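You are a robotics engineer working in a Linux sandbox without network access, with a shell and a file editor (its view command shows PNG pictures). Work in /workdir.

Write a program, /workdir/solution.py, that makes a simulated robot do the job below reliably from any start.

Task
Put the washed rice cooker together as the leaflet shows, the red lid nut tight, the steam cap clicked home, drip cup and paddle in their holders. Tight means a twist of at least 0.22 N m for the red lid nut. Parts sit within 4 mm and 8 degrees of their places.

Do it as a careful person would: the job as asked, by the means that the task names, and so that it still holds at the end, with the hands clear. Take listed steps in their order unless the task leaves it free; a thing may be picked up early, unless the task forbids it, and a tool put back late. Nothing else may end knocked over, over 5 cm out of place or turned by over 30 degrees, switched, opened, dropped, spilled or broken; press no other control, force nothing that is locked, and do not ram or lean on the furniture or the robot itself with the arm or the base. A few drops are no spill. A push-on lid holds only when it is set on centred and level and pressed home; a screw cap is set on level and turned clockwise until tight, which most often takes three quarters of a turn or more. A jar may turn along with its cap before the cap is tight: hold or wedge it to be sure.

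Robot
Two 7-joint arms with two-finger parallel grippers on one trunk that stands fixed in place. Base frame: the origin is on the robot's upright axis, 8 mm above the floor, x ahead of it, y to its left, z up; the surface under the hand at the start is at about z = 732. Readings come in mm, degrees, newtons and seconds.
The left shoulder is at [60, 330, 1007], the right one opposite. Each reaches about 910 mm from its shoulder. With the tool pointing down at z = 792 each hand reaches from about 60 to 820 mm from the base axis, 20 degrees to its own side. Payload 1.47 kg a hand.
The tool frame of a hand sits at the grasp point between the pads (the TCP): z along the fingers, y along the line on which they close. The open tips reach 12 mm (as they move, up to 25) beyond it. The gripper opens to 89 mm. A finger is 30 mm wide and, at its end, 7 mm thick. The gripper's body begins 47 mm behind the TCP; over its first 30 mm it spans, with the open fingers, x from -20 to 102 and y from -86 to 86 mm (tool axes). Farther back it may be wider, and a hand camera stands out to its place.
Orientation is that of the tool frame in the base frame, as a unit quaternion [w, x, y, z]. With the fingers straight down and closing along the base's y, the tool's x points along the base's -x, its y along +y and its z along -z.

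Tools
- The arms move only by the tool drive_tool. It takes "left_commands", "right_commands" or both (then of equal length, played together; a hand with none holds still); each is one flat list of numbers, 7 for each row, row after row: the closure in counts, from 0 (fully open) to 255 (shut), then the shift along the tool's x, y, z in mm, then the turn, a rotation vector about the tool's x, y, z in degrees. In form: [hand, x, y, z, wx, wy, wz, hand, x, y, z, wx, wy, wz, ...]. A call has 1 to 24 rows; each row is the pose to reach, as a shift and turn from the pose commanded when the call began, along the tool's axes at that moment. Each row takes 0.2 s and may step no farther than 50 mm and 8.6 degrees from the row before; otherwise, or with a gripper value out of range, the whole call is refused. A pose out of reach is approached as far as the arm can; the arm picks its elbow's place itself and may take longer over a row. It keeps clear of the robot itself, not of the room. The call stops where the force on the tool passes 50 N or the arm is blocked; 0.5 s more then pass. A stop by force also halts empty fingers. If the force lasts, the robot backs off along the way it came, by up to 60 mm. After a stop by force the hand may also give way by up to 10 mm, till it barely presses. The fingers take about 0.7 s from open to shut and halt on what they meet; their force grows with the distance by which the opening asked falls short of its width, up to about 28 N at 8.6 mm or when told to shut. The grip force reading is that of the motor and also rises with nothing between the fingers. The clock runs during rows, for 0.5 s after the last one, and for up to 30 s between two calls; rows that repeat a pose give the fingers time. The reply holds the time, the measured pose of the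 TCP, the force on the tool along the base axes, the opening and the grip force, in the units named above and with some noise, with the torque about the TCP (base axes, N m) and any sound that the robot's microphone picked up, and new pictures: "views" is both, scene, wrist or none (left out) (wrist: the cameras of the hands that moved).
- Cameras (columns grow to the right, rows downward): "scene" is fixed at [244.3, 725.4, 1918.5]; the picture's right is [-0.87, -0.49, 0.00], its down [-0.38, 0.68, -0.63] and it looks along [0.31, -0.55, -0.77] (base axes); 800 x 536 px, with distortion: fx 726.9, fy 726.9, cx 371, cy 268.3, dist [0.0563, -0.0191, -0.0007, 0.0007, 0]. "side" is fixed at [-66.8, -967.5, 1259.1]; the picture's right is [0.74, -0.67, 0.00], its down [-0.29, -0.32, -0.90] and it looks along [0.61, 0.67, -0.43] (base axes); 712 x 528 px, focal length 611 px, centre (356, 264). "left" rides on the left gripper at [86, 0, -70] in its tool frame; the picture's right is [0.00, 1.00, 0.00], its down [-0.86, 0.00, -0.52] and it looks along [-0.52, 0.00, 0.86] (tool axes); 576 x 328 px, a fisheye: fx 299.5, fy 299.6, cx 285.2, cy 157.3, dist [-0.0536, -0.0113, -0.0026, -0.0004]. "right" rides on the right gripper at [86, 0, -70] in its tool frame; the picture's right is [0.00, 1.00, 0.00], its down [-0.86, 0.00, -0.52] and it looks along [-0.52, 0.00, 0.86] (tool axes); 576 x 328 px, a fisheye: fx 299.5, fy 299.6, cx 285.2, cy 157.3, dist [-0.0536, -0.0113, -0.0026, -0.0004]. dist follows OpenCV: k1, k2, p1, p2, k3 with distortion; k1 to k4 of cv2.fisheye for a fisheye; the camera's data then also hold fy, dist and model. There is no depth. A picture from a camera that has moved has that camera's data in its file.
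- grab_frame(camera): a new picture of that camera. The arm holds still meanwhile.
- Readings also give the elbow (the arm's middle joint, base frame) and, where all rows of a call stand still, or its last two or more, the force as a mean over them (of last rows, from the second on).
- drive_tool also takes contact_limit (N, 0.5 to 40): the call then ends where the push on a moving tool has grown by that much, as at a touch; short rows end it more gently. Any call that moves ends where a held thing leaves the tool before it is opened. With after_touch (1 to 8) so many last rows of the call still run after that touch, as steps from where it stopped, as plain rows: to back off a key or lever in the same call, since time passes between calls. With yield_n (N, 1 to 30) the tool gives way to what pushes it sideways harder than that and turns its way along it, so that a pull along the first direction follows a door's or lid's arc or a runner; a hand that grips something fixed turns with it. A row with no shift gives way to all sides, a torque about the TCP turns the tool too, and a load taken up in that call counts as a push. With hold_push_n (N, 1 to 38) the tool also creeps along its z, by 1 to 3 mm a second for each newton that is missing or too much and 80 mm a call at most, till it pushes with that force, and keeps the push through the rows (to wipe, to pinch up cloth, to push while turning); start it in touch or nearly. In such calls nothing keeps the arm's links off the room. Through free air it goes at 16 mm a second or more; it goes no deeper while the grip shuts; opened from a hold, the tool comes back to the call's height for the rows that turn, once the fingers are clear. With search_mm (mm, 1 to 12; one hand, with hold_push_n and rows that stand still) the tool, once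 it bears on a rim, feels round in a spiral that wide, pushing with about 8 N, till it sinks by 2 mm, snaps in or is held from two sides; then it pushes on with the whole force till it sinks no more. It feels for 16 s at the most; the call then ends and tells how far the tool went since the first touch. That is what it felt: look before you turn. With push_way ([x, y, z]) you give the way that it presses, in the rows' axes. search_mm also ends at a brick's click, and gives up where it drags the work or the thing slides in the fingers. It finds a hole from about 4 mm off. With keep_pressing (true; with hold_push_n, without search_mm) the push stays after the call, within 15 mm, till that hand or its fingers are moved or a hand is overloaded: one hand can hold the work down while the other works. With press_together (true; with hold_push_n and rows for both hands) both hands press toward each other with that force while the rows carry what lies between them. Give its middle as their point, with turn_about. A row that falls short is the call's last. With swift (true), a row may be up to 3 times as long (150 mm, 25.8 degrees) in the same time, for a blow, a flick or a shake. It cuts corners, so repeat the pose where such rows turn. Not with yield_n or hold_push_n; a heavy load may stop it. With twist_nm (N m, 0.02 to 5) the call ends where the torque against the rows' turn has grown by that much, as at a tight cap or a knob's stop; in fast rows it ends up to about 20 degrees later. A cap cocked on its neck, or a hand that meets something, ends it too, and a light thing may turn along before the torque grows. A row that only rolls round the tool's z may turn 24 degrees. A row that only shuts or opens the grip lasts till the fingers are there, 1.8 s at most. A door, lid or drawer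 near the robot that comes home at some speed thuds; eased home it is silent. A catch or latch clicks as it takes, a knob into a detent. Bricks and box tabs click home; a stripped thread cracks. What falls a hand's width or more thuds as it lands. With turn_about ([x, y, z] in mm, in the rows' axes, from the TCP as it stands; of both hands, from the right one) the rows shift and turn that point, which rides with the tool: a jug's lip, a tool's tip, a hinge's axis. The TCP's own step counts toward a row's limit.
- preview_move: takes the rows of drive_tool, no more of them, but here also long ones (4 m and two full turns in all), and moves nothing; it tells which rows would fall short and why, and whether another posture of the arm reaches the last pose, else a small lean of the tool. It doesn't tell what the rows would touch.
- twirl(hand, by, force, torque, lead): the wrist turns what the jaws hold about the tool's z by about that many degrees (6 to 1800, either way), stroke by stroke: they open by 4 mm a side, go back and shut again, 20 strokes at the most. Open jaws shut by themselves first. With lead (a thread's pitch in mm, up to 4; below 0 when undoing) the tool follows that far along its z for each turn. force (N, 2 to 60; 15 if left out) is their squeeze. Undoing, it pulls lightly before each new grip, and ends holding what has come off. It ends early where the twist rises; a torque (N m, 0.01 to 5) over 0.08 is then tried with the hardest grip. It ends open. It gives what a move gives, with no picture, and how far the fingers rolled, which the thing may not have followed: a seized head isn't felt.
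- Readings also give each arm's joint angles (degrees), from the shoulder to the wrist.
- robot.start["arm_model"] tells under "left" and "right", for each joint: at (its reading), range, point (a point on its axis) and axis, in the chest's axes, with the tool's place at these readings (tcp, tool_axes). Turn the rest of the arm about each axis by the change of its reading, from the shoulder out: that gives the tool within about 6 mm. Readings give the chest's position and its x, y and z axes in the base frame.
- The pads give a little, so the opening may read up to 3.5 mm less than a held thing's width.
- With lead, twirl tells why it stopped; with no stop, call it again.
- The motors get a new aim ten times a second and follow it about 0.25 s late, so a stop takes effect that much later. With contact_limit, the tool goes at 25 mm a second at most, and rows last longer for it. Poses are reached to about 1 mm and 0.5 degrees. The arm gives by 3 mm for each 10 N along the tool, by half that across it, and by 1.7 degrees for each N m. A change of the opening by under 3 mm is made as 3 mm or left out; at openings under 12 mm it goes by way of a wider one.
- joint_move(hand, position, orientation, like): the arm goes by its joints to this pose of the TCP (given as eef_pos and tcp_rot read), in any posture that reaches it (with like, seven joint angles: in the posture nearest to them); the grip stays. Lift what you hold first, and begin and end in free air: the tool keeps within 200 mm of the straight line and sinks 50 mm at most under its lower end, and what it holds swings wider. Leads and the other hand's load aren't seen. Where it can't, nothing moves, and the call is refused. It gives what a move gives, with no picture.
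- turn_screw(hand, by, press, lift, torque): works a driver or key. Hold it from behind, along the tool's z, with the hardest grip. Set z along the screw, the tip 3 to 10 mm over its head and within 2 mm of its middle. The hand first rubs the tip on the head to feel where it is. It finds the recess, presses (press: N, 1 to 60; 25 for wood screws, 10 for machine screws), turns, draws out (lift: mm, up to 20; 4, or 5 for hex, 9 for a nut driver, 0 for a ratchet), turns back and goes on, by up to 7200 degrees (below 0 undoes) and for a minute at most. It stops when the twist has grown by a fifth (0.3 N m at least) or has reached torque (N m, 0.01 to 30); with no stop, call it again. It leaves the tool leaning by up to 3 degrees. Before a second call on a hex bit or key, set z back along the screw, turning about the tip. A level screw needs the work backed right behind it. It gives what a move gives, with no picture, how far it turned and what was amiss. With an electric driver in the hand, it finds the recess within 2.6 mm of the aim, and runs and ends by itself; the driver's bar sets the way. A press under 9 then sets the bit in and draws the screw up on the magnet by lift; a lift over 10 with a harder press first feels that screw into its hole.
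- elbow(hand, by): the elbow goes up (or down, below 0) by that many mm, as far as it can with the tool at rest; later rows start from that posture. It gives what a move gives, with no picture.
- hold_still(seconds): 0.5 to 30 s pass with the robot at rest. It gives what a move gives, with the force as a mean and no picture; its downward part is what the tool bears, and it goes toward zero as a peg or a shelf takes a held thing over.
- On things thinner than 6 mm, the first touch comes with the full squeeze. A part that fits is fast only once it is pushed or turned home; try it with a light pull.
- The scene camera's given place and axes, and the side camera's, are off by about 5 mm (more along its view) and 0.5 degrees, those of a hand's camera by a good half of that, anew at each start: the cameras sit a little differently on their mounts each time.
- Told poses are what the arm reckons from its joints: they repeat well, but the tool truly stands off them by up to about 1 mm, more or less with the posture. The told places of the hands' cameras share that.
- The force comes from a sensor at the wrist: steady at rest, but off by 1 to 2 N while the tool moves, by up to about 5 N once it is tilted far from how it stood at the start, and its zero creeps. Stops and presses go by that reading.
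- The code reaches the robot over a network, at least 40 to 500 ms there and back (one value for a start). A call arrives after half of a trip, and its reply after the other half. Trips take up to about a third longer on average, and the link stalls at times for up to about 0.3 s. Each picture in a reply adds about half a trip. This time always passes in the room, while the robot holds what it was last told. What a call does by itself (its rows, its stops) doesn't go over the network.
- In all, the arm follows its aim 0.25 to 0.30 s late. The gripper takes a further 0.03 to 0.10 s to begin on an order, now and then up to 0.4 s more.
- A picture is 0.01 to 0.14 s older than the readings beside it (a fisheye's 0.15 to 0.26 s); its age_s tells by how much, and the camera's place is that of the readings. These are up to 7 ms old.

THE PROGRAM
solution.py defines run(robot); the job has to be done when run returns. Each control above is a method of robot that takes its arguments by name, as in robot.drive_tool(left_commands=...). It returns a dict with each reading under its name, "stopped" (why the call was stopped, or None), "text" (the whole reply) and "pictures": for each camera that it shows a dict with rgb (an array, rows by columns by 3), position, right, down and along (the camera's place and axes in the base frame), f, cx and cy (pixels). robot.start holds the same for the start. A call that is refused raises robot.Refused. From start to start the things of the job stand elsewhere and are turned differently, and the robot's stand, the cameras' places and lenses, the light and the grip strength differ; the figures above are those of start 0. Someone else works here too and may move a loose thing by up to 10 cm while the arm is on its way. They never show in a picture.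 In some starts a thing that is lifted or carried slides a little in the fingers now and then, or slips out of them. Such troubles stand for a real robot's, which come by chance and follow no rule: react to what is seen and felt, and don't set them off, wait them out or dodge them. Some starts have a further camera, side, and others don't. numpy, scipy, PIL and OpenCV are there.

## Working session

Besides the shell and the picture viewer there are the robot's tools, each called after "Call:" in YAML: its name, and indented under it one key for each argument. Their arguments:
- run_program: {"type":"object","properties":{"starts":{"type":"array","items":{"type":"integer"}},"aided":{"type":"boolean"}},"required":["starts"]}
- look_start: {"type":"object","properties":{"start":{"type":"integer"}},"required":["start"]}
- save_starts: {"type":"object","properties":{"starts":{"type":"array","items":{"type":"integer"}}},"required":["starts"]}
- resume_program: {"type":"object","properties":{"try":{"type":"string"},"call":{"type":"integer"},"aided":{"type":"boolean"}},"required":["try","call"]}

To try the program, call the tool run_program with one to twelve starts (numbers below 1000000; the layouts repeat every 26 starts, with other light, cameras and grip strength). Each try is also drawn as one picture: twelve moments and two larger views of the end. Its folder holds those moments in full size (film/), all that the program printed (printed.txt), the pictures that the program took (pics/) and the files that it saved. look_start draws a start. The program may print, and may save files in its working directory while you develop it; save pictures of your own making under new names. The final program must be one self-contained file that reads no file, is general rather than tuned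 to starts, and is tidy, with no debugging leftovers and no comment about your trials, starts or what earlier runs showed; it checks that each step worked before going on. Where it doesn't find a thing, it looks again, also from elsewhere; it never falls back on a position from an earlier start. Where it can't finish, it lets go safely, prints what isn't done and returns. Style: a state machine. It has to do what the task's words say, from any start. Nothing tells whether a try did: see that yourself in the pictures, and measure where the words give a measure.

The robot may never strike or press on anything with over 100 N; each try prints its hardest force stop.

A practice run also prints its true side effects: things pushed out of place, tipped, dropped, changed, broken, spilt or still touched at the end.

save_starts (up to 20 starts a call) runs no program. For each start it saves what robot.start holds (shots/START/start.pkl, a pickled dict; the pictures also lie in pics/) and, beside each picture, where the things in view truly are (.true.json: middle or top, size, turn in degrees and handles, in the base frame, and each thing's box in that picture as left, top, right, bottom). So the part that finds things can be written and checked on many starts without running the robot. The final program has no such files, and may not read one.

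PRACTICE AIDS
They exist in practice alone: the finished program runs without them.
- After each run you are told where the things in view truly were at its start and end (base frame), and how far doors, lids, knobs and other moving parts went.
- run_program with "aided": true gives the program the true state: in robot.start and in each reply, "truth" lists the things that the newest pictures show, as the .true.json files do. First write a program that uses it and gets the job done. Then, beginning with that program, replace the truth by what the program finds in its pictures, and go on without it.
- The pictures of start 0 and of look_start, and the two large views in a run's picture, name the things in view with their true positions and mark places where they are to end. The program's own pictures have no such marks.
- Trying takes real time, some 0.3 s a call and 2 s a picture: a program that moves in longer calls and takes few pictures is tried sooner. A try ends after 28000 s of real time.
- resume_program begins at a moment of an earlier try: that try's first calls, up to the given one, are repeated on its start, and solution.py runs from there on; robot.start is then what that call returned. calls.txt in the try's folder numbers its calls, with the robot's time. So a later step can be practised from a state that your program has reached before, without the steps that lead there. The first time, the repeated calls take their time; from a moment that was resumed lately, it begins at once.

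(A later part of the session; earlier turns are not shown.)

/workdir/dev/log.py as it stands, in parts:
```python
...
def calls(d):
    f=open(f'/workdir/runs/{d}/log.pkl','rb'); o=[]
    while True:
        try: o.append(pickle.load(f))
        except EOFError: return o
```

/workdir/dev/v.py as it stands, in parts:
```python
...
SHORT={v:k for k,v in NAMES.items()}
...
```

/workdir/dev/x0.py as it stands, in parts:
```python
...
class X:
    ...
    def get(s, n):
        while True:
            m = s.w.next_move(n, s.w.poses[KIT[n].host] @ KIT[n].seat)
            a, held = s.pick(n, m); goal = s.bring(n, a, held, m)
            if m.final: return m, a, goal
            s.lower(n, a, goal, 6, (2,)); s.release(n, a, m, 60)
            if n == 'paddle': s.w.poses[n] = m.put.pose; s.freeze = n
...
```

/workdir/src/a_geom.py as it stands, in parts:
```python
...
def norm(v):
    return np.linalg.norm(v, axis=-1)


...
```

```bash
cd /workdir; cat src/f_job.py
```

```text
# ---------------------------------------------------------------- the job

ATTEMPTS = 6
TIGHT = .31
PITCH = 1.25
STROKE = 240
NUT_OPENING = 55
OFF_CENTRE = 2.4
OVERVIEW = {'left': [(140, 45), (140, 20), (400, 20), (400, 45)],
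            'right': [(-180, 45), (-180, 20), (-480, 20), (-480, 45)]}
TABLE_TOUR = [(x, y) for x in (500, 820) for y in (-660, -420, -180, 60, 300, 540)]
ON_TABLE = (3, 3, .7, 0, 0, 3)
IN_PLACE = (1.5, 1.5, .7, 0, 0, 1)
IN_HAND = (2, .5, 2, 1.5, 3, 1.5)
PECKS = sorted(grid((3.9, 1.3), (3.9, 1.3), 0, 0, 0, 0), key=lambda peck: math.hypot(*peck))[:29]
TWISTS = [(0, 0, 0, 0, 0, angle) for angle in (0, .8, -.8, 1.6, -1.6, 2.4, -2.4)]
PROUD = {'nut': 4.5, 'cap': 1.5}
RECENTRE = {'gasket': 'insert', 'weight': 'lid'}


class Job:
    """The state machine. Each state is a method that returns the next state."""

    def __init__(self, robot):
        self.robot = robot
        self.arms = {side: Arm(robot, side) for side in ('left', 'right')}
        self.arm = self.arms['left']
        self.world = World()
        self.planner = Planner(self.world, {side: arm.chain for side, arm in self.arms.items()})
        self.mounts, self.views = {}, []
        self.todo, self.done = list(ORDER), []
        self.failures = 0
        self.move = self.held = self.goal = self.pecks = None

    def run(self):
        state = self.survey
        while state:
            try:
                state = state()
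            except (Trouble, self.robot.Refused) as trouble:
                print('Trouble:', trouble)
                self.failures += 1
                state = self.recover if self.failures < ATTEMPTS + 3 else None
        if self.todo:
            print('Not done:', ', '.join(KIT[name].label for name in self.todo))

    @property
    def name(self):
        return self.todo[0]

    @property
    def part(self):
        return KIT[self.name]

    # ------------------------------------------------------------ states: finding things

    def survey(self):
        """Looks over the whole table with both hands."""
        for side, arm in self.arms.items():
            pictures = []
            for y, lean in OVERVIEW[side]:
                self.travel(arm, shifted(tool(0, lean), (500 + 4 * lean, y, 1080)))
                pictures.append((arm.picture(), arm.pose))
            self.mounts[side], _ = camera_mount(pictures)
            self.views += [View(picture, hand, arm.width, self.mounts[side]) for picture, hand in pictures]
        self.world.take_stock(self.views)
        return self.look_again

    def look_again(self):
        """Takes closer looks for as long as something is missing."""
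        for place in TABLE_TOUR:
            if self.world.poses.keys() < KIT.keys():
                self.views += itertools.islice(self.looks_at(vec(*place, self.world.table)), 1)
                self.world.take_stock(self.views)
        missing = [KIT[name].label for name in KIT if name not in self.world.poses]
        if missing:
            print('Not found:', ', '.join(missing))
            return self.finish
        self.planner.mark_table()
        return self.plan

    def search(self):
        """Looks for a part that is not where it was: first round its last place, then all over the table."""
        world = self.world
        last = vec(*world.poses[self.name][:2, 3], world.table)
        tour = sorted((vec(*place, world.table) for place in TABLE_TOUR), key=lambda place: norm(place - last))
        views = []
        for place in [last] + tour:
            views += itertools.islice(self.looks_at(place), 2)
            pose, merit = world.find(self.name, views, world.places(place, (240, 240)))
            if merit > SURE:
                world.poses[self.name] = pose
                return self.plan
        print('Not found:', self.part.label)
        return self.finish

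    # ------------------------------------------------------------ states: moving a part

    def plan(self):
        if not self.todo:
            return self.finish
        self.move = self.planner.next_move(self.name, self.world.seat_of(self.name))
        self.use(self.move.side)
        return self.approach

    def approach(self):
        """Hovers over the part and sees exactly where it is."""
        arm, pose = self.arm, self.move.pick.pose
        hand = pose @ self.move.grip.pose
        arm.fingers(OPEN)
        self.travel(arm, shifted(hand, 45 * UP - 25 * hand[:3, 2]), self.move.pick.joints)
        view, level = self.look(), inv(pose) @ frame(pose[:3, 3])
        pose, share = self.world.track(self.name, [view], pose, ON_TABLE, level)
        if share < .4:
            return self.search
        self.world.poses[self.name] = pose
        return self.grasp

    def grasp(self):
        arm, grip, pose = self.arm, self.move.grip, self.world.poses[self.name]
        hand, hold = pose @ grip.pose, grip.hold
        arm.fingers(grip.opening)
        arm.reach(shifted(hand, 32 * UP), PAD)
        if arm.sink(shifted(hand, 3 * bool(hold.touches) * UP), 4):
            raise Trouble('the fingers met something on their way to the %s' % self.part.label)
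        if hold.touches:
            arm.sink(shifted(hand, -5 * UP), 3, 1)
            arm.nudge(hold.touches * UP)
        else:
            arm.settle(hand, PAD)
        arm.fingers(0)
        if not hold.width - 4.5 < arm.width < (hold.width + 3 if hold.seats else grip.opening):
            raise Trouble('the fingers did not close on the %s' % self.part.label)
        self.held, arm.heard = inv(arm.pose) @ pose, ''
        return self.recentre if self.name in self.done else self.carry

    def carry(self):
        self.goal, self.pecks = self.move.put.pose, TWISTS * bool(self.part.points_at) + PECKS
        self.arm.nudge(50 * UP, 4)
        self.check_hold()
        self.travel(self.arm, self.hand_for(self.goal, self.part.entry * self.move.final + 16), self.move.put.joints)
        self.check_hold()
        return self.align if self.move.final else self.set_down

    def set_down(self):
        """Rests the part on the table."""
        if not self.arm.sink(self.hand_for(self.goal, 4), 3):
            self.arm.sink(self.hand_for(self.goal, -8), 3, 1.5)
        self.check_hold()
        self.world.poses[self.name] = shifted(self.goal, (self.arm.pose @ self.held - self.goal)[:3, 3] * (1, 1, 0))
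        self.let_go()
        return self.plan if self.failures < ATTEMPTS else self.finish

    def align(self):
        """Sees the part and its seat in one picture, and brings the part over the seat."""
        arm, world = self.arm, self.world
        for _ in range(3):
            view = self.look()
            self.see_held(view)
            self.see_cooker(view, self.part.host)
            seats = world.seat_of(self.name) @ np.array([spin(turn) for turn in self.part.turns])
            self.goal = seats[norm(turn_of(inv(world.poses[self.name]) @ seats)).argmin()]
            if self.part.turns == ROUND:
                self.goal = frame(self.goal[:3, 3], (0, 0, bearing(world.poses[self.name][:3, 0])))
            hover = self.hand_for(self.goal, self.part.entry + 12)
            if norm((hover - arm.pose)[:2, 3]) < 4 and norm(turn_of(inv(hover) @ arm.pose)) < 3:
                break
            arm.glide(hover, 5, 2)
        return self.lower

    def lower(self):
        """Lowers the part into its seat. Where it stays on the rim, feels round a few times and then looks anew."""
        arm, entry, proud = self.arm, self.part.entry, PROUD.get(self.name, 0)
        if not self.pecks:
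            raise Trouble('the %s does not go into its seat' % self.part.label)
        pecks, self.pecks = self.pecks[:9], self.pecks[9:]
        for peck in pecks:
            goal = varied(self.goal, [peck])[0]
            arm.reach(self.hand_for(goal, min(self.height(), entry + 1) + 3), self.held[:3, 3])
            if not any(arm.sink(self.hand_for(goal, depth), 3, stride)
                       for depth, stride in ((entry - 4, 2), (proud + 3, 4), (proud - 6, 1.2)) if depth < self.height()):
                arm.sink(self.hand_for(goal, proud - 12), 3, 1.2)
            if proud + 2 < self.height() < entry - 2.5:
                arm.sink(self.hand_for(goal, -10), 7, 1.5)
            self.check_hold()
            if self.height() < proud + 3.5:
                return self.release
        arm.glide(self.hand_for(self.goal, entry + 14), 5)
        return self.align

    def recentre(self):
        """Slides a part that has crept aside back onto the cooker's axis."""
        self.goal = shifted(self.world.poses[self.name], self.creep)
        self.arm.reach(self.hand_for(self.goal, 0), self.held[:3, 3])
        self.world.poses[self.name] = self.goal
        self.let_go()
        return self.inspect

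    def release(self):
        if self.name == 'paddle':
            self.lean_paddle()
        self.world.poses[self.name] = shifted(self.goal, PROUD.get(self.name, 0) * UP)
        self.let_go()
        return self.check

    def check(self):
        """Sees whether the part sits where it should."""
        if not self.see_cooker(self.look(), self.name):
            if not any(self.see_cooker(view, self.name) for view in itertools.islice(self.looks_at(self.goal[:3, 3]), 2)):
                raise Trouble('the %s is not in its seat' % self.part.label)
        return {'nut': self.take_nut, 'cap': self.press_cap}.get(self.name, self.advance)

    def advance(self):
        print('The %s is in place.' % self.part.label)
        self.done.append(self.todo.pop(0))
        self.failures = 0
        if self.done[-1] in RECENTRE:
            self.todo.insert(0, RECENTRE[self.done[-1]])
            return self.inspect
        return self.plan

    def inspect(self):
        """Sees from above whether a part with play is still on the cooker's axis."""
        poses = self.world.poses
        for view in itertools.islice(self.looks_at(poses['body'][:3, 3] + 125 * UP), 1):
            self.see_cooker(view, self.name)
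        self.creep = (poses['body'] - poses[self.name])[:3, 3] * (1, 1, 0)
        if norm(self.creep) > OFF_CENTRE and self.failures < 2:
            self.failures += 1
        else:
            self.todo.pop(0)
            self.failures = 0
        return self.plan

    # ------------------------------------------------------------ states: nut and cap

    def take_nut(self):
        """Sets the nearer hand round the nut. It comes in leaning, which needs less reach than upright."""
        nut = self.world.poses['nut'][:3, 3]
        self.use(min(self.arms, key=lambda side: norm(nut - self.arms[side].chain.shoulder)))
        arm = self.arm
        arm.fingers(NUT_OPENING)
        self.travel(arm, self.at_nut(nut + 35 * UP, 12))
        arm.reach(self.at_nut(nut + 26 * UP, 8), PAD)
        if arm.sink(self.at_nut(nut, 8), 4):
            raise Trouble('the fingers met something on their way to the nut')
        arm.glide(self.at_nut(nut, 0))
        return self.run_down

    def run_down(self):
        """Turns the nut in long strokes until it meets resistance."""
        for _ in range(10):
            self.regrip_nut(STROKE / 2)
            if not self.arm.screw(STROKE, 10, PITCH, twist_nm=.15):
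                return self.tighten
        raise Trouble('the nut does not take')

    def tighten(self):
        """Turns the nut in small steps until the wrist reads enough torque."""
        arm = self.arm
        idle = self.regrip_nut(0)
        for _ in range(40):
            arm.screw(2, 10, PITCH)
            if arm.torque[2] - idle > TIGHT:
                return self.leave_nut
        return self.run_down

    def leave_nut(self):
        arm, poses = self.arm, self.world.poses
        arm.fingers(NUT_OPENING)
        nut = vec(*arm.aim[:2, 3], self.world.seat_of('nut')[2, 3])
        arm.screw(turn_of(inv(arm.aim) @ self.at_nut(nut, 0))[2], 23)
        arm.glide(self.at_nut(nut + 30 * UP, 10), 10)
        arm.glide(self.at_nut(nut + 60 * UP, 25))
        poses['nut'] = frame(nut)
        view = self.look()
        self.see_cooker(view, 'lid')
        self.see_cooker(view, 'nut')
        return self.advance

    def press_cap(self):
        """Presses the cap with the shut fingertips, ever harder, until it is heard to snap."""
        arm = self.arm
        arm.fingers(0)
        tip = vec(np.clip(-90 * arm.aim[2, 0], -15, 15), 0, tip_reach(0))
        hand = shifted(arm.aim, apply(self.world.poses['cap'], 26 * UP) - apply(arm.aim, tip))
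        arm.reach(shifted(hand, 6 * UP), tip)
        idle = arm.force
        arm.sink(shifted(hand, -10 * UP), 4, 2)
        for _ in range(16):
            load = arm.force - idle
            if 'snap' in arm.heard or load[2] > 38 or not arm.nudge(load * (.5, .5, 0) - 3.5 * UP):
                break
        arm.glide(shifted(hand, 35 * UP), 10)
        if 'snap' not in arm.heard:
            raise Trouble('the steam cap did not click')
        self.world.poses['cap'] = self.world.seat_of('cap')
        return self.advance

    # ------------------------------------------------------------ states: trouble and end

    def recover(self):
        arm = self.arm
        if self.held is not None:
            self.world.poses[self.name] = arm.pose @ self.held
            if arm.width > 3:
                return self.put_back
        self.held = None
        if arm.closure == 255:
            arm.fingers(self.move.grip.opening)
        arm.nudge(45 * UP, 10)
        return self.search if self.failures < ATTEMPTS else self.finish

    def put_back(self):
        """Takes the part back to where it lay."""
        self.move = Move(self.move.side, self.move.grip, self.move.put, self.move.pick)
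        return self.carry

    def finish(self):
        for arm in self.arms.values():
            self.park(arm)

    # ------------------------------------------------------------ helpers

    def travel(self, arm, goal, seed=None):
        joints, strain = arm.chain.solve([goal], seed)
        if not np.isfinite(strain[0]):
            raise Trouble('a pose is out of the %s arm\'s reach' % arm.side)
        load = (self.name, self.held) if self.held is not None and arm is self.arm else None
        for pose, posture in self.planner.route(arm, goal, joints[0], load):
            (arm.ferry if load else arm.swing)(pose, posture)

    def park(self, arm):
        outward = np.sign(arm.chain.shoulder[1])
        goal = shifted(tool(20 * outward, 20), (400, 460 * outward, 1080))
        if norm((goal - arm.pose)[:3, 3]) > 10:
            self.travel(arm, goal)

    def use(self, side):
        """Makes this the working arm, with the other one out of its way."""
        for arm in self.arms.values():
            if arm.side != side:
                self.park(arm)
        self.arm = self.arms[side]

    def look(self):
        return View(self.arm.picture(), self.arm.pose, self.arm.width, self.mounts[self.arm.side])

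    def looks_at(self, place):
        """Yields views of the place from above, each from elsewhere."""
        for side, pose, joints in self.planner.viewpoints(place):
            self.use(side)
            self.travel(self.arm, pose, joints)
            self.arm.fingers(OPEN)
            yield self.look()

    def see_cooker(self, view, name):
        """Places the cooker as this view sees it, then one of its parts on it; tells whether that part was seen."""
        poses = self.world.poses
        pose, share = self.world.track('body', [view], poses['body'], IN_PLACE)
        if share > .5:
            correction = pose @ inv(poses['body'])
            poses.update({fitted: correction @ poses[fitted] for fitted in ['body'] + self.done})
        if name != 'body':
            pose, share = self.world.track(name, [view], poses[name], IN_PLACE)
            if share > .5:
                poses[name] = pose
        return share > .5

    def see_held(self, view):
        pose, share = self.world.track(self.name, [view], view.hand @ self.held, IN_HAND, inv(self.held) @ frame(PAD))
        if share > .5:
            self.held = inv(view.hand) @ pose
        self.world.poses[self.name] = view.hand @ self.held

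    def hand_for(self, pose, above):
        return shifted(pose, above * UP) @ inv(self.held)

    def height(self):
        """How far the held part is above its goal."""
        return (self.arm.pose @ self.held - self.goal)[2, 3]

    def check_hold(self):
        if self.arm.width < 3:
            raise Trouble('the %s slipped out of the fingers' % self.part.label)

    def let_go(self):
        self.arm.fingers(self.move.grip.opening)
        self.held = None
        self.arm.nudge(48 * UP, 10)

    def lean_paddle(self):
        """Stands the paddle against its holder's outer wall, so that it has no room to tip over."""
        outward = -self.world.poses['body'][:3, 1]
        self.arm.nudge(2.5 * UP)
        self.arm.nudge(4 * outward, 1.5)
        self.goal = shifted(self.goal, 2.5 * outward)
        self.arm.nudge(-3 * UP, 1.5)

    def at_nut(self, foot, lean):
        """The hand's pose with its pads beside a nut that stands at foot."""
        hand = shifted(tool(bearing(foot - self.arm.chain.shoulder), lean), foot + 14 * UP)
        return hand @ frame(-PAD)

    def regrip_nut(self, back):
        """Opens, unwinds the wrist by whole flats to about back and shuts; gives the open hand's torque reading."""
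        arm = self.arm
        arm.fingers(NUT_OPENING)
        arm.screw(-60 * round((arm.chain.roll_sense * arm.joints[6] + back) / 60), 23)
        place = (*self.world.poses['body'][:2, 3], self.world.seat_of('nut')[2, 3] + 30)
        arm.reach(shifted(tool(bearing(arm.pose[:3, 0]), 0), place), PAD)
        idle = arm.torque[2]
        arm.fingers(0)
        if abs(arm.width - KIT['nut'].holds[0].width) > 5:
            raise Trouble('the fingers did not close on the nut')
        return idle


def run(robot):
    Job(robot).run()
```

```bash
cd /workdir; cat dev/hook.py dev/mk.sh dev/mkx.sh dev/rep.py dev/tl.py dev/rp.py dev/z.py dev/ed.py dev/v.py dev/sv.py dev/log.py; ls runs | tail -40; df -h . | tail -1
```

```text
# ================= dev hook
import pickle as _pk, time as _time, sys as _sys, traceback as _tb
np.set_printoptions(precision=1, suppress=True, linewidth=220)
_NAMES={'body':'rice cooker body','pot':'inner pot','insert':'steaming insert','gasket':'grey sealing gasket','plate':'steel pressure plate','lid':'cream lid shell','nut':'red lid nut','cap':'black steam cap','pin':'red float pin','weight':'pressure weight','paddle':'rice paddle','cup':'drip cup','block':'draining block'}
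_SHORT={v:k for k,v in _NAMES.items()}
_MID={'body':(-8.5,2.5,74.5),'plate':(9.5,0,26.5),'pot':(0,0,56),'insert':(0,0,31),'gasket':(0,0,7),'lid':(0,0,20),'nut':(0,0,12),'cap':(0,0,13),'pin':(0,0,15),'weight':(0,0,13),'paddle':(0,0,82.5),'cup':(0,0,24),'block':(0,0,21)}
class _Rec:
    def __init__(s, robot, save=True):
        s.r=robot; s.Refused=robot.Refused; s.start=robot.start; s.n=0; s.T={}; s.t=0; s.fresh=set()
        s.f=open('log.pkl','wb') if save else None; s.dump(('start',{},dict(robot.start))); s.truth(robot.start)
    def dump(s,x):
        if s.f: _pk.dump(x,s.f); s.f.flush()
    def truth(s,r):
        if 'truth' in r and r.get('pictures'):
            s.fresh={_SHORT.get(t['name']) for t in r['truth']}; s.T.update({_SHORT[t['name']]:t for t in r['truth'] if t['name'] in _SHORT})
    def __getattr__(s,k):
        def f(**kw):
            try: r=getattr(s.r,k)(**kw)
            except s.Refused as e: s.dump((k,kw,str(e))); print('    REFUSED',k,str(e)[:150]); raise
            s.n+=1; s.dump((k,kw,dict(r))); s.truth(r); s.t=r.get('time',s.t)
            side=kw.get('hand') or ('left' if 'left_commands' in kw else 'right')
            if k in('drive_tool','joint_move'):
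                o={a:b for a,b in kw.items() if a in('contact_limit','twist_nm','yield_n','hold_push_n')}
                c=kw.get(side+'_commands')
                print('      .%d'%s.n,side[0],np.array(c[-7:]) if c else 'J %s'%np.round(r[side+'_joint angles']).astype(int),o or '',np.array(r[side+'_eef_pos']),'F',np.array(r[side+'_contact_force']),'T%.2f'%r[side+'_wrist_torque'][2],'w',r[side+'_width'],(r['stopped'] or '')[:70],*[l for l in r['text'].splitlines() if 'heard' in l])
            return r
        return f
def _err(n,pose):
    t=_R.T.get(n)
    if t is None or pose is None: return '-' if pose is None else '@%s'%pose[:3,3]
    per=360/len(KIT[n].turns); e=apply(pose,_MID[n])-t['centre']
    return 'err %s yaw %.1f tilt %.1f/%d%s'%(e,((bearing(pose[:3,0])-t['yaw']-90+per/2)%per-per/2)*(per>20),tilt_of(pose),t['tilt'],'' if n in _R.fresh else ' stale')
def _patch():
    tr,fi=World.track,World.find
    def track(s,n,views,prior,spread,pivot=frame()):
        p,sh=tr(s,n,views,prior,spread,pivot); d=inv(prior@pivot)@p@pivot
        print('   track',_sys._getframe(1).f_code.co_name,n,'%.2f'%sh,'d',d[:3,3],turn_of(d),_err(n,p),'| prior',_err(n,prior)); _LOG.append((_R.n,_sys._getframe(1).f_code.co_name,n,views,prior,spread,pivot,p,sh,dict(s.poses),dict(_R.T),set(_R.fresh))) if _KEEP else 0
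        return p,sh
    def find(s,n,*a,**k):
        p,m=fi(s,n,*a,**k); print('   find',n,'%.2f'%m,_err(n,p)); return p,m
    World.track,World.find=track,find
    import inspect
    for k in _STATES:
        def wrap_(k,f):
            def g(s,*a):
                print('==',k,s.todo[:1],'call',_R.n,'t %.0f'%_R.t,'cpu %.0f'%_time.process_time())
                r=f(s,*a)
                if k=='plan' and s.todo and s.move: m=s.move; print('   move',m.side,'final' if m.final else 'relay','w',m.grip.hold.width,'lean %.0f'%((180-tilt_of(m.grip.pose))*np.sign(m.grip.pose[2,0]+1e-6)),'cost %.1f'%m.cost,m.pick.joints.round(),m.put.joints.round())
                return r
            return g
        if hasattr(Job,k): setattr(Job,k,wrap_(k,getattr(Job,k)))
_STATES='survey take_nut advance look_again plan approach search grasp carry set_down align lower tighten run_down centre click press release check inspect recover put_back give_up finish recentre press_cap leave_nut'.split()
_LOG=[]; _KEEP=False; _ONLY=None
def run(robot, save=True):
    global _R,_J
    _R=_Rec(robot,save); _patch(); _J=Job(_R)
    if _ONLY: _J.todo=list(_ONLY)
    try: _J.run()
    except Exception: print(_tb.format_exc())
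    o=[]
    if _R.T:
        _R.grab_frame(camera='scene'); T=_R.T
        def seat(n): return frame() if n=='body' else seat(KIT[n].host)@KIT[n].seat
        B=frame(T['body']['centre'],(0,0,T['body']['yaw']+90))@frame(-vec(*_MID['body'])); B[2,3]=T['body']['foot_top_z'][0]
        for n in ORDER:
            e=norm(apply(inv(B),T[n]['centre'])-apply(seat(n),_MID[n]))
            if e>2.9 or T[n]['tilt']>3: o.append('%s %.1f/%d'%(n,e,T[n]['tilt']))
    print('END',_J.todo[:1],'t%.0f'%_R.t,*o)
    if save: print('-'*2600)
cd /workdir; cat src/a_geom.py src/b_kit.py src/d_arm.py src/c_vision.py src/e_plan.py src/f_job.py > solution.py
if [ "$1" != final ]; then cat dev/hook.py >> solution.py; echo "$1" >> solution.py; fi
python -c "import solution"
cd /workdir; cat src/a_geom.py src/b_kit.py src/d_arm.py src/c_vision.py src/e_plan.py dev/model.py dev/$1.py > solution.py; python -c "import solution"
"""compact report of runs: python rep.py 020 [-t]"""
import sys,glob,re
for d in sorted(glob.glob('/workdir/runs/%s*'%sys.argv[1])):
    L=open(d+'/printed.txt').read().split('\n'); o=[]; part=None; last=None; st=''
    for l in L:
        m=re.match(r"== (\w+) \[(.*?)\] call (\d+)",l)
        if m:
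            s,p,c=m[1],m[2].strip("'"),int(m[3])
            if last and last[0] in('lower','run_down','tighten') and c-last[1]>(12 if last[0]=='lower' else 60 if last[0]=='run_down' else 20): o.append('%s:%d'%(last[0],c-last[1]))
            if p!=part: o.append('|'+p); part=p
            if s not in 'survey plan approach grasp carry align lower release advance take_nut run_down tighten centre click finish check set_down inspect leave_nut press_cap look_again'.split(): o.append(s.upper())
            last=(s,c)
        elif l.startswith('   move'): w=l.split(); o.append(w[1][0]+w[6]+('>' if w[2]=='relay' else ''))
        elif l.startswith('   track'):
            w=l.split(); m=re.search(r'\] err \[(.*?)\] yaw (\S+) tilt (\S+)/(\d+)( stale)?',l)
            e=[float(x) for x in m[1].split()] if m and not m[5] else [0,0,0]
            bad=max(abs(x) for x in e)
            if (float(w[3])<.55 and not (w[1]=='see_cooker' and last[0]=='align' and w[2] in('gasket','plate'))) or bad>2.2: o.append('(%s %s %s e%.1f)'%(last[0][:4],w[2],w[3],bad))
        elif l.startswith('Trouble') or 'Error' in l or 'REFUSED' in l or l.startswith('Not') or l.startswith('not'): o.append('<<%s>>'%l.strip()[:110])
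        elif l.startswith('END'): o.append(l)
    print(d.split('/')[-1],' '.join(o))
"""timeline of true offsets from body-relative seats"""
from v import *
from log import calls
def seat(n): return frame() if n=='body' else seat(KIT[n].host)@KIT[n].seat
C=calls(sys.argv[1]); T={}; last={}
for i,(k,kw,r) in enumerate(C):
    if isinstance(r,dict) and 'truth' in r and r.get('pictures'):
        T.update({SHORT[t['name']]:t for t in r['truth'] if t['name'] in SHORT}); o=[]
        for n in ORDER:
            if n in T and 'body' in T:
                d=(inv(tpose('body',T['body']))@tpose(n,T[n]))[:3,3]-seat(n)[:3,3]
                if norm(d)<10 and (n not in last or norm(last[n]-d)>1.1): o.append('%s %.1f,%.1f,%.0f'%(n,*d)); last[n]=d
        if o: print(i,*o,end=' | ')
print()
"""offline replay of a run with its own solution.py; gives the tracks made"""
import sys,io,contextlib,pickle,numpy as np,cv2
sys.path.insert(0,'/workdir/dev')
from log import calls
class Refused(Exception): pass
class Fake:
    Refused=Refused
    def __init__(s,C): s.C=C; s.i=0; s.start=C[0][2]
    def __getattr__(s,k):
        def f(**kw):
            s.i+=1; kk,_,r=s.C[s.i]
            if kk!=k: raise RuntimeError('diverged at %d'%s.i)
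            if isinstance(r,str): raise Refused(r)
            return r
        return f
def replay(d):
    import types; m=types.ModuleType('sol'); sys.modules['sol']=m; g=m.__dict__
    exec(open(f'/workdir/runs/{d}/solution.py').read(),g); g['_KEEP']=True
    V=g['View']; oi=V.__init__
    def init(s,picture,hand,opening,mount): oi(s,picture,hand,opening,mount); s.args=(picture,hand,opening,mount)
    V.__init__=init
    class L(list):
        def append(s,x): x=list(x); x[3]=[v.args for v in x[3]]; list.append(s,dict(zip('call state name views prior spread pivot pose share poses T fresh'.split(),x),run=d,table=g['_J'].world.table))
    g['_LOG']=L(); out=io.StringIO()
    with contextlib.redirect_stdout(out): g['run'](Fake(calls(d)),False)
    if 'diverged' in out.getvalue(): print(d,'diverged')
    return list(g['_LOG'])
def tracks(*pats):
    import os,glob; o=[]
    for d in sorted(x.split('/')[-1] for p in pats for x in glob.glob(f'/workdir/runs/{p}*')):
        f=f'/workdir/dev/cache/{d}.pkl'
        if not os.path.exists(f): pickle.dump(replay(d),open(f,'wb'))
        o+=pickle.load(open(f,'rb'))
    return o
"""python z.py runs state name [prior|pose|true|none]: zoomed tracks"""
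from v import *
from rp import tracks
_MID={'body':(-8.5,2.5,74.5),'plate':(9.5,0,26.5),'pot':(0,0,56),'insert':(0,0,31),'gasket':(0,0,7),'lid':(0,0,20),'nut':(0,0,12),'cap':(0,0,13),'pin':(0,0,15),'weight':(0,0,13),'paddle':(0,0,82.5),'cup':(0,0,24),'block':(0,0,21)}
def mk(t):
    vs=[]
    for a in t['views']: v=View(*a); v.rgb=a[0]['rgb']; v.name=t['run'].replace('_start',':')+' %d'%t['call']; vs.append(v)
    w=World(); w.poses=dict(t['poses']); w.table=t['table']; return vs,w
def err(t,p): return apply(p,_MID[t['name']])-t['T'][t['name']]['centre']
if __name__=='__main__':
    tiles=[]
    for t in tracks(*sys.argv[1].split(',')):
        if t['state'] in sys.argv[2] and t['name'] in sys.argv[3]:
            vs,w=mk(t); v=vs[0]; n=t['name']; p=t['prior']; sh=t['share']
            if sys.argv[4]=='pose': p,sh=w.track(n,vs,p,t['spread'],t['pivot'])
            if sys.argv[4]=='true': p=shifted(p,-err(t,p))
            tiles.append(zoom(v,apply(p,w.edges(n,p,[v])[0][:,:3]),380,'%.2f'%sh))
    tile(tiles[:12],min(4,len(tiles)))
def sub(f,a,b):
    f='/workdir/'+(f if '/' in f else 'src/'+[x for x in __import__('os').listdir('/workdir/src') if x[0]==f][0])
    s=open(f).read(); assert s.count(a)==1,(f,a,s.count(a)); open(f,'w').write(s.replace(a,b))
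def meth(f,name,new):
    """replace a method (4-space indented def) by new text"""
    import re
    f='/workdir/src/'+[x for x in __import__('os').listdir('/workdir/src') if x[0]==f][0]
    s=open(f).read(); m=re.findall(r'^    def %s\(.*\n(?:(?:        .*)?\n)*'%name,s,re.M); assert len(m)==1,(name,len(m))
    old=m[0].rstrip('\n')+'\n'; new=new.strip('\n')
    open(f,'w').write(s.replace(old,new+'\n') if new else s.replace(old+'\n',''))
import sys,time,pickle,glob,os; sys.path.insert(0,'/workdir/dev')
exec(''.join(open('/workdir/src/'+f).read() for f in('a_geom.py','b_kit.py','d_arm.py','c_vision.py')))
from lay import things,NAMES
np.set_printoptions(precision=2,suppress=True,linewidth=200)
SHORT={v:k for k,v in NAMES.items()}
OFF={'body':(8.5,-2.5,0),'plate':(-9.5,0,0)}
def tpose(n,t): return frame((*t['centre'][:2],t['foot_top_z'][0]),(0,0,t['yaw']+90))@frame(OFF.get(n,(0,0,0)))
def hand_of(r,side):
    w,x,y,z=r[side+'_tcp_rot']; return frame(r[side+'_eef_pos'],Rotation.from_quat([x,y,z,w]).as_rotvec(degrees=True))
def raw(f):
    r=pickle.load(open(f,'rb')); side=list(r['pictures'])[0]
    if 'hand' not in r: r['hand']=hand_of(r,side); r['width']=r[side+'_width']
    r['side']=side; r['pic']=r['pictures'][side]; r['name']=f.split('/')[-2][1:3]+'_'+f.split('start')[-1].replace('/',':')[:-4]; return r
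def load(*dirs):
    R=[raw(f) for d in dirs for f in sorted(glob.glob(f'/workdir/runs/{d}/*.pkl'))]; M={}; V=[]
    for side in('left','right'):
        P=[(r['pic'],r['hand']) for r in R if r['side']==side and r['width']>88.5]
        if P: M[side],sh=camera_mount(P[::max(1,len(P)//8)])
    for r in R:
        v=View(r['pic'],r['hand'],r['width'],M[r['side']]); v.rgb=r['pic']['rgb']; v.name=r['name']; v.r=r
        v.T={SHORT[t['name']]:t for t in r.get('truth',[]) if t['name'] in SHORT}; v.P={n:tpose(n,t) for n,t in v.T.items()}; V.append(v)
    return V
def tile(tiles,cols,out='/workdir/dev/a.png'):
    tiles=list(tiles)
    while len(tiles)%cols: tiles.append(tiles[0]*0)
    cv2.imwrite(out,np.vstack([np.hstack(tiles[i:i+cols]) for i in range(0,len(tiles),cols)])[...,::-1])
def zoom(v,pts,size=380,text='',gamma=.7):
    uv=v.project(pts); ok=v.lookup(v.clear,uv)>0; u=uv[ok] if ok.any() else uv
    lo,hi=u.min(0),u.max(0);c=(lo+hi)/2;k=size/((hi-lo).max()+24)
    A=np.array([[k,0,size/2-k*c[0]],[0,k,size/2-k*c[1]]])
    im=cv2.warpAffine((255*(v.rgb/255.)**gamma).astype(np.uint8),A,(size,size),flags=cv2.INTER_CUBIC)
    for p in u@A[:,:2].T+A[:,2]:
        if abs(p).max()<5000: cv2.circle(im,(int(p[0]*16),int(p[1]*16)),18,(255,255,0),-1,cv2.LINE_AA,4)
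    cv2.putText(im,getattr(v,'name','')+' '+text,(3,14),0,.45,(255,0,255)); return im
from v import *
from log import calls
def survey(d,upto=8):
    C=calls(d); R=[]; last=C[0][2]
    for k,kw,r in C[1:]:
        if k=='grab_frame' and kw['camera'] in('left','right'):
            s=kw['camera']; R.append((s,r['pictures'][s],hand_of(last,s),last[s+'_width'],r.get('truth',[])))
            if len(R)==upto: break
        elif isinstance(r,dict): last=r
    M={s:camera_mount([(p,h) for ss,p,h,w,t in R[:8] if ss==s])[0] for s in('left','right')}; V=[]
    for i,(s,p,h,w,t) in enumerate(R):
        v=View(p,h,w,M[s]); v.rgb=p['rgb']; v.name=d.replace('_start',':')+' v%d'%i; v.T={SHORT[x['name']]:x for x in t if x['name'] in SHORT}; v.P={n:tpose(n,x) for n,x in v.T.items()}; V.append(v)
    return V
if __name__=='__main__':
    V=survey(sys.argv[1]); n=sys.argv[2]; P=[v.P[n] for v in V if n in v.P][0]; tiles=[]
    for v in V:
        if v.overlooks(P[:3,3]):
            print(v.name,likeness([v],KIT[n].blobs,P[None,:3,3]))
            b=KIT[n].blobs[0]; tiles.append(zoom(v,apply(P,np.r_[Ring(b.inner,b.z).edges(),Ring(b.outer,b.z).edges()][:,:3]),300))
    print(likeness(V,KIT[n].blobs,P[None,:3,3])); tile(tiles,len(tiles))
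import pickle
def calls(d):
    f=open(f'/workdir/runs/{d}/log.pkl','rb'); o=[]
    while True:
        try: o.append(pickle.load(f))
        except EOFError: return o
011_start9
012_start9
013_start11
013_start23
013_start7
014_start14
014_start27
016_start100
016_start101
016_start102
016_start103
016_start104
016_start106
016_start108
016_start110
016_start114
016_start116
016_start118
016_start119
017_start19
017_start23
018_start23
019_start23
020_start19
020_start2
020_start23
020_start9
021_start23
022_start0
022_start1
022_start10
022_start11
022_start12
022_start3
022_start4
022_start5
022_start6
022_start7
022_start8
022_start9
/dev/vda        252G  4.7G   77G   6% /
```

```bash
cd /workdir; ls runs/022_start1 runs/022_start1/film; grep -n "^==\|track\|Trouble\|find" runs/022_start1/printed.txt | sed -n '/nut/,$p' | cut -c1-230 | sed -n 1,45p
```

```text
runs/022_start1:
calls.txt
film
film.png
log.pkl
pics
printed.txt
solution.py

runs/022_start1/film:
00_0s.png
01_67s.png
02_118s.png
03_190s.png
04_294s.png
05_458s.png
06_630s.png
07_820s.png
08_1008s.png
09_1243s.png
10_1528s.png
11_1768s.png
16:   find nut 0.81 err [-0.4  1.  -1. ] yaw 0.0 tilt 0.0/0
17:   find pin 0.84 err [0.5 0.9 1. ] yaw 0.0 tilt 0.0/0
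18:   find weight 0.82 err [-0.1  0.7 -0.3] yaw -0.0 tilt 0.0/0
19:   find cup 0.76 err [-0.4  1.3  1.5] yaw -0.2 tilt 0.0/0
20:== look_again ['pot'] call 24 t 31 cpu 16
21:== plan ['pot'] call 24 t 31 cpu 16
24:== approach ['pot'] call 25 t 50 cpu 19
26:   track approach pot 0.94 d [-0.2 -0.4  0.5] [-0.   0.   0.1] err [-0.2  0.2  0.1] yaw 0.3 tilt 0.0/0 | prior err [ 0.   0.6 -0.3] yaw 0.2 tilt 0.0/0
27:== grasp ['pot'] call 28 t 53 cpu 19
38:== carry ['pot'] call 38 t 67 cpu 19
44:== align ['pot'] call 43 t 82 cpu 19
45:   track see_held pot 0.90 d [-0.1  0.4  1.4] [1.9 0.2 0.7] err [ 0.2 -0.2 -0.8] yaw -0.6 tilt 1.9/2 | prior err [-1.8 -1.7  3.7] yaw -1.3 tilt 0.3/2
46:   track see_cooker body 1.00 d [0.3 0.4 0. ] [-0.   0.   0.1] err [-0.3  0.8 -0.8] yaw -0.0 tilt 0.0/0 | prior err [-0.6  0.5 -0.8] yaw -0.1 tilt 0.0/0
47:== lower ['pot'] call 45 t 83 cpu 19
58:== release ['pot'] call 55 t 100 cpu 19
61:== check ['pot'] call 57 t 103 cpu 19
62:   track see_cooker body 0.97 d [-0.1 -0.   0.8] [-0.  0. -0.] err [-0.4  0.8 -0.1] yaw -0.1 tilt 0.0/0 | prior err [-0.3  0.8 -0.8] yaw -0.0 tilt 0.0/0
63:   track see_cooker pot 0.92 d [-0.6  0.6  0.4] [-0.   0.   0.1] err [-0.4  0.9  0.1] yaw 0.0 tilt 0.0/0 | prior err [ 0.2  0.3 -0.3] yaw -0.0 tilt 0.0/0
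64:== advance ['pot'] call 59 t 104 cpu 19
66:== plan ['insert'] call 59 t 104 cpu 19
69:== approach ['insert'] call 60 t 107 cpu 19
71:   track approach insert 0.96 d [ 0.3 -0.2  0.2] [0. 0. 0.] err [-0.2  0.6 -0.2] yaw -0.0 tilt 0.0/0 | prior err [-0.5  0.9 -0.3] yaw -0.0 tilt 0.0/0
72:== grasp ['insert'] call 63 t 112 cpu 19
77:== carry ['insert'] call 67 t 119 cpu 19
82:== align ['insert'] call 71 t 132 cpu 20
83:   track see_held insert 0.93 d [ 0.4 -0.2 -0.3] [ 0.1 -0.2  0.1] err [-0.1  0.6 -0.5] yaw -0.0 tilt 0.2/0 | prior err [-0.2  0.3 -0.9] yaw -0.0 tilt 0.0/0
84:   track see_cooker body 0.99 d [ 0.1 -0.3  0.6] [ 0.   0.  -0.1] err [-0.3  0.5  0.5] yaw -0.1 tilt 0.0/0 | prior err [-0.4  0.8 -0.1] yaw -0.1 tilt 0.0/0
85:   track see_cooker pot 0.78 d [ 0.  -0.1 -0.5] [ 0.  -0.   0.1] err [-0.3  0.6  0.2] yaw 0.1 tilt 0.0/0 | prior err [-0.3  0.6  0.7] yaw -0.1 tilt 0.0/0
86:== lower ['insert'] call 73 t 133 cpu 20
93:== release ['insert'] call 79 t 145 cpu 20
96:== check ['insert'] call 81 t 148 cpu 20
97:   track see_cooker body 0.96 d [-0.3 -0.  -0.1] [0.  0.  0.1] err [-0.6  0.5  0.4] yaw -0.0 tilt 0.0/0 | prior err [-0.3  0.5  0.5] yaw -0.1 tilt 0.0/0
98:   track see_cooker insert 0.95 d [ 0.1 -0.6 -0.4] [0. 0. 0.] err [ 0.2  0.7 -0.2] yaw -0.0 tilt 0.0/0 | prior err [-0.1  1.3  0.2] yaw -0.0 tilt 0.0/0
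99:== advance ['insert'] call 83 t 149 cpu 20
101:== plan ['gasket'] call 83 t 149 cpu 20
103:== approach ['gasket'] call 83 t 149 cpu 20
108:   track approach gasket 0.96 d [ 0.8 -0.   0.3] [-0.  0.  0.] err [ 0.4  1.4 -0. ] yaw 0.0 tilt 0.0/0 | prior err [-0.4  1.4 -0.3] yaw 0.0 tilt 0.0/0
109:== grasp ['gasket'] call 89 t 156 cpu 20
114:== carry ['gasket'] call 93 t 163 cpu 20
118:== align ['gasket'] call 96 t 174 cpu 20
119:   track see_held gasket 0.94 d [ 0.3 -0.6  1.4] [ 0.7 -1.6 -0.1] err [ 0.   0.3 -1.6] yaw 0.0 tilt 1.7/2 | prior err [-0.2 -0.7  0.5] yaw 0.0 tilt 0.1/2
120:   track see_cooker body 0.96 d [ 0.   0.1 -0.2] [ 0.   0.  -0.1] err [-0.6  0.7  0.2] yaw -0.1 tilt 0.0/0 | prior err [-0.6  0.5  0.4] yaw -0.0 tilt 0.0/0
121:   track see_cooker pot 0.77 d [ 0.2 -0.3  0.3] [ 0.   0.  -0.1] err [-0.3  0.3  0.2] yaw 0.0 tilt 0.0/0 | prior err [-0.6  0.7 -0.2] yaw 0.1 tilt 0.0/0
122:== lower ['gasket'] call 98 t 175 cpu 20
129:== release ['gasket'] call 104 t 183 cpu 21
```

View /workdir/start0/pics/000_scene.png

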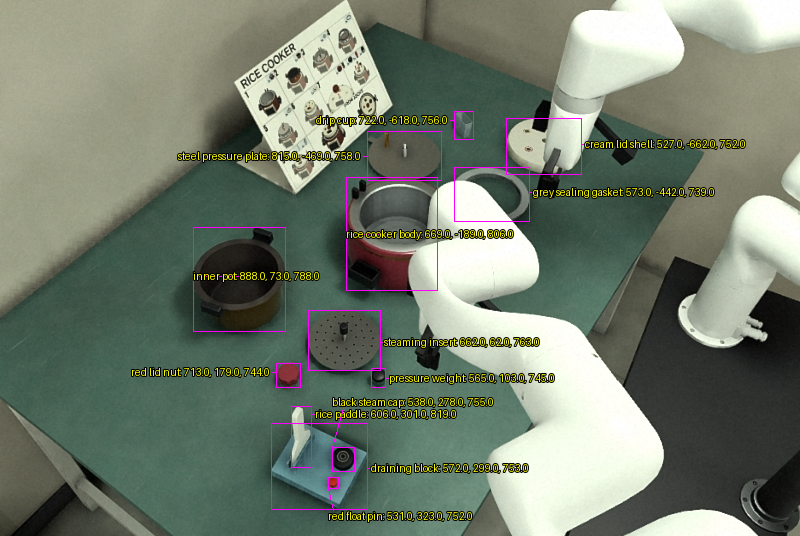

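```bash
cd /workdir/dev; cat > mv.py <<'E'
"""when things truly moved by >8 mm between pictures (body, block and others not being handled)"""
from v import *
from log import calls
C=calls(sys.argv[1]); last={}
for i,(k,kw,r) in enumerate(C):
    if isinstance(r,dict) and 'truth' in r and r.get('pictures'):
        for t in r['truth']:
            n=SHORT.get(t['name'],t['name'])
            if n in sys.argv[2:]:
                c=np.r_[t['centre'],t['yaw']]
                if n in last and norm(last[n][1]-c)>3: print(n,last[n][0],'->',i,c-last[n][1],t['tilt'])
                last[n]=(i,c)
E
python mv.py 022_start1 body block; cd ..; grep -n "^==" runs/022_start1/printed.txt | sed -n '/tighten/,$p' | head -14
```

```text
body 275 -> 294 [ 15. -43.  13. -28.] 9
body 294 -> 297 [ 3. -4. -1. -3.] 8
body 297 -> 300 [ 5. -4. -4. -4.] 6
body 300 -> 381 [-12.  -3.  -8.   9.] 0
body 884 -> 956 [ 2. -4.  0. -1.] 0
body 962 -> 1032 [ 1. -3.  0. -1.] 0
body 1038 -> 1115 [ 7. -2.  0. -4.] 0
block 1144 -> 1405 [-12.  46.   0.   4.] 0
318:== tighten ['nut'] call 255 t 431 cpu 23
328:== leave_nut ['nut'] call 264 t 443 cpu 24
337:== advance ['nut'] call 270 t 450 cpu 24
339:== plan ['cap'] call 270 t 450 cpu 24
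342:== approach ['cap'] call 271 t 453 cpu 24
346:== grasp ['cap'] call 275 t 459 cpu 24
359:== carry ['cap'] call 287 t 473 cpu 24
365:== align ['cap'] call 292 t 494 cpu 24
378:== lower ['cap'] call 301 t 501 cpu 25
457:== align ['cap'] call 379 t 594 cpu 25
470:== lower ['cap'] call 388 t 602 cpu 25
542:== align ['cap'] call 459 t 683 cpu 26
555:== lower ['cap'] call 468 t 691 cpu 26
625:== align ['cap'] call 537 t 769 cpu 26
```

```bash
cd /workdir; sed -n 339,378p runs/022_start1/printed.txt | cut -c1-250
```

```text
== plan ['cap'] call 270 t 450 cpu 24
      .271 r J [-21 -39   0 139   0  60  -1]  [ 400.1 -460.  1079.7] F [0.5 0.3 0.1] T-0.02 w 54.7 
   move left final w 38 lean 45 cost 1.9 [ 13.  30. -18. 140.   0. -33.  12.] [ 35.  47.   1.  72.  23.  18. -31.]
== approach ['cap'] call 271 t 453 cpu 24
      .272 l [ 0.  0.  0.  0. -0. -0. -0.]  [ 399.7  459.8 1080. ] F [0.5 0.  0.2] T0.01 w 88.7 
      .273 l J [ 13  15 -15 146  10 -26   1]  [595.3 386.9 859.4] F [ 1.2 -0.6  0.7] T0.08 w 88.7 
   track approach cap 1.00 d [ 0.  -0.4 -0.2] [-0.  0.  0.] err [-0.2  0.2  0.1] yaw -0.0 tilt 0.0/0 | prior err [-0.2  0.6  0.3] yaw -0.0 tilt 0.0/0
== grasp ['cap'] call 275 t 459 cpu 24
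      .276 l [106.   0.  -0.   0.   0.  -0.  -0.]  [595.2 386.8 859.4] F [ 1.2 -0.6  0.7] T0.08 w 52.0 
      .277 l [106.   -9.4   0.4  34.2   0.   -0.   -0. ]  [612.3 389.1 828.2] F [ 1.1 -0.5  0.6] T0.07 w 52.0 
      .278 l [106.    0.2  -0.4   0.1   0.    0.   -0. ]  [612.5 390.3 828.3] F [ 1.1 -0.5  0.7] T0.07 w 52.0 
      .279 l [106.   -0.    0.4  -0.1   0.    0.   -0. ]  [612.5 390.2 828.3] F [ 1.1 -0.5  0.7] T0.08 w 52.0 
      .280 l [106.   -0.    0.3  -0.1   0.    0.   -0. ]  [612.  389.3 828.3] F [ 1.  -0.4  0.8] T0.06 w 52.0 
      .281 l [106.    0.2  -0.1   0.2   0.    0.   -0. ]  [612.  389.3 828.3] F [ 1.1 -0.5  0.8] T0.07 w 52.0 
      .282 l [106.    0.2  -0.1   0.2   0.   -0.    0. ]  [613.4 389.8 828.3] F [ 1.2 -0.5  0.9] T0.08 w 52.0 
      .283 l [106.  -22.6  -0.   22.6  -0.   -0.    0. ] {'contact_limit': 4} [613.1 389.4 796.7] F [ 1.1 -0.3  0.7] T0.06 w 52.0 
      .284 l [106.   -0.5  -0.3  -0.1  -0.   -0.    0. ]  [613.  389.5 796.8] F [ 1.2 -0.4  0.8] T0.07 w 52.0 
      .285 l [106.   -0.4  -0.1  -0.   -0.   -0.   -0. ]  [612.  389.9 795.7] F [ 1.2 -0.4  1. ] T0.07 w 52.0 
      .286 l [106.    0.4   0.2  -0.1  -0.   -0.    0. ]  [612.1 389.9 795.7] F [ 1.1 -0.5  0.9] T0.08 w 52.0 
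      .287 l [255.   0.   0.   0.  -0.  -0.  -0.]  [612.1 389.9 795.8] F [ 1.2 -0.4  1.1] T0.08 w 38.0 
== carry ['cap'] call 287 t 473 cpu 24
      .288 l [255.   35.4   0.  -35.4  -0.   -0.   -0. ]  [612.8 389.9 846.4] F [ 1.2 -0.6  0.5] T0.09 w 38.0 
      .289 l [ 255.    79.3 -126.9  -59.6   18.3    2.1    0.8]  [600.3 516.6 944.6] F [ 0.8 -0.9  1.2] T0.14 w 38.0 
      .290 l [255.   23.6 108.1 -76.  -18.3  -1.9  -0.7]  [613.1 389.6 986.3] F [ 1.2 -0.5  0.8] T0.08 w 38.0 
      .291 l [255.   48.5 322.4  11.4 -15.6   4.8  33.7]  [ 719.9   82.5 1012.7] F [ 1.6 -0.6  0.8] T0.04 w 38.0 
      .292 l [255.   64.9 214.3  60.4 -25.9   2.1   6.6]  [ 730.4 -133.2  976.2] F [16.2  5.8  6.9] T0.09 w 37.3 
== align ['cap'] call 292 t 494 cpu 24
   track see_held cap 1.00 d [-2.  -0.5 -0.9] [ 0.1 -0.5  0.4] err [ 0.5 -0.2 -0.9] yaw 0.0 tilt 1.6/1 | prior err [ 1.6 -2.2 -0.1] yaw 0.0 tilt 1.6/1
   track see_cooker body 0.16 d [0.3 0.1 0. ] [-0.   0.   0.5] err [-15.1  43.4 -12.1] yaw 28.3 tilt 0.0/9 | prior err [-15.4  43.4 -12.1] yaw 27.8 tilt 0.0/9
   track see_cooker lid 0.14 d [ 2.  -2.7  0.2] [-0.  0. -0.] err [  5.9  58.2 -13.3] yaw 23.6 tilt 0.0/11 | prior err [  4.   60.9 -13.5] yaw 23.6 tilt 0.0/11
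      .295 l [255.   -1.    0.5   3.7   0.6   0.5  -1.1]  [ 732.6 -134.8  975.7] F [17.6  5.2  9. ] T0.16 w 37.3 
   track see_held cap 0.99 d [-0.5  0.3  0.2] [-0.2  0.  -0.5] err [-0.7  0.6 -1. ] yaw -0.0 tilt 1.9/2 | prior err [-0.2  0.8 -0.6] yaw 0.0 tilt 2.1/2
   track see_cooker body 0.10 d [-0.3 -0.7  0.1] [ 0.  -0.   0.7] err [-18.7  46.6 -11. ] yaw 31.6 tilt 0.0/8 | prior err [-18.4  47.4 -11.1] yaw 30.8 tilt 0.0/8
   track see_cooker lid 0.02 d [ 0.7 -1.   0.1] [ 0.  0. -0.] err [  0.7  62.9 -12.4] yaw 26.6 tilt 0.0/10 | prior err [  0.   63.9 -12.5] yaw 26.6 tilt 0.0/10
      .298 l [255.    0.5  -0.1  -0.2   1.6  -0.   -0.8]  [ 732.  -136.3  975.7] F [17.4  4.6  7.7] T0.13 w 37.3 
   track see_held cap 1.00 d [ 0.6 -0.8 -0.4] [0.  0.  0.9] err [ 0.4 -0.  -1.3] yaw 0.0 tilt 2.5/3 | prior err [-0.4 -0.7 -2. ] yaw 0.0 tilt 2.1/3
   track see_cooker body 0.10 d [-0.6  0.2 -0. ] [-0.  -0.  -0.1] err [-24.   51.6  -7.1] yaw 34.7 tilt 0.0/6 | prior err [-23.4  51.4  -7.1] yaw 34.8 tilt 0.0/6
   track see_cooker lid 0.12 d [-0.9  1.3 -0.2] [-0.   0.   0.4] err [ -5.9  68.2 -13.7] yaw 29.0 tilt 0.0/11 | prior err [ -5.   66.9 -13.5] yaw 28.6 tilt 0.0/11
      .301 l [255.   -0.6   0.9   0.4   0.5  -0.   -1.3]  [ 729.9 -132.4  975.7] F [ 8.8 12.5 10.4] T0.08 w 37.3 
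== lower ['cap'] call 301 t 501 cpu 25
```

```bash
cd /workdir; ls runs/022_start1/pics | head -50 | tr '\n' ' '; sed -n 288,296p runs/022_start1/calls.txt | cut -c1-200
```

```text
000_left.json 000_left.png 000_right.json 000_right.png 000_scene.json 000_scene.png 000_side.json 000_side.png 004_left.json 004_left.png 007_left.json 007_left.png 011_left.json 011_left.png 014_left.json 014_left.png 018_right.json 018_right.png 021_right.json 021_right.png 025_right.json 025_right.png 028_right.json 028_right.png 033_left.json 033_left.png 055_left.json 055_left.png 073_left.json 073_left.png 078_right.json 078_right.png 091_right.json 091_right.png 1015_left.json 1015_left.png 1018_left.json 1018_left.png 1021_left.json 1021_left.png 102_right.json 102_right.png 1092_left.json 1092_left.png 1095_left.json 1095_left.png 1098_left.json 1098_left.png 109_right.json 109_right.png 288 476.5 s drive_tool
289 480.4 s drive_tool
290 484.1 s drive_tool
291 488.9 s drive_tool
292 493.6 s drive_tool
293 494.8 s hold_still
294 495.0 s grab_frame
295 496.2 s drive_tool
296 497.4 s hold_still
```

```bash
cd /workdir/dev; python - <<'E'
from log import calls
C=calls('022_start1')
for i in range(286,296):
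    r=C[i][2]; print(i,r.get('left_joint angles'),r.get('left_elbow'),r.get('left_wrist_torque'))
print(C[0][2]['arm_model']['left']['range'])
import cv2
cv2.imwrite('a.png',cv2.resize(C[294][2]['pictures']['left']['rgb'][...,::-1],None,fx=1.5,fy=1.5))
E
```

```text
286 [7.5, 29.4, -11.1, 140.3, 5.2, -33.8, 6.2] [248.0, 316.0, 1237.0] [0.04, 0.2, 0.08]
287 [7.5, 29.4, -11.1, 140.3, 5.2, -33.9, 6.2] [248.0, 316.0, 1237.0] [0.03, 0.21, 0.08]
288 [10.5, 19.8, -13.7, 142.2, 7.8, -26.1, 2.9] [206.9, 315.0, 1266.3] [0.06, 0.19, 0.09]
289 [53.7, 20.9, -62.7, 135.3, 46.9, -11.4, -30.9] [172.9, 255.2, 1271.8] [-0.01, 0.19, 0.14]
290 [95.9, 13.3, -96.1, 135.9, 47.8, 1.9, -30.6] [106.0, 262.8, 1293.1] [0.04, 0.21, 0.08]
291 [68.3, 31.4, -51.2, 102.7, 41.8, 12.6, -34.6] [165.0, 177.1, 1239.9] [0.08, 0.24, 0.04]
292 [51.0, 48.7, -26.7, 67.4, 52.9, 27.6, -44.0] [235.9, 150.0, 1164.8] [0.05, -0.24, 0.09]
293 [51.0, 48.7, -26.7, 67.4, 52.9, 27.5, -44.0] [235.9, 150.0, 1164.8] [0.06, -0.23, 0.1]
294 None None None
295 [51.4, 49.1, -26.6, 67.8, 53.7, 25.2, -43.2] [236.0, 147.1, 1163.1] [-0.01, -0.28, 0.16]
[[-175.0, 175.0], [-116.0, 118.0], [-175.0, 175.0], [-3.0, 181.0], [-175.0, 175.0], [-95.0, 178.0], [-175.0, 175.0]]
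```

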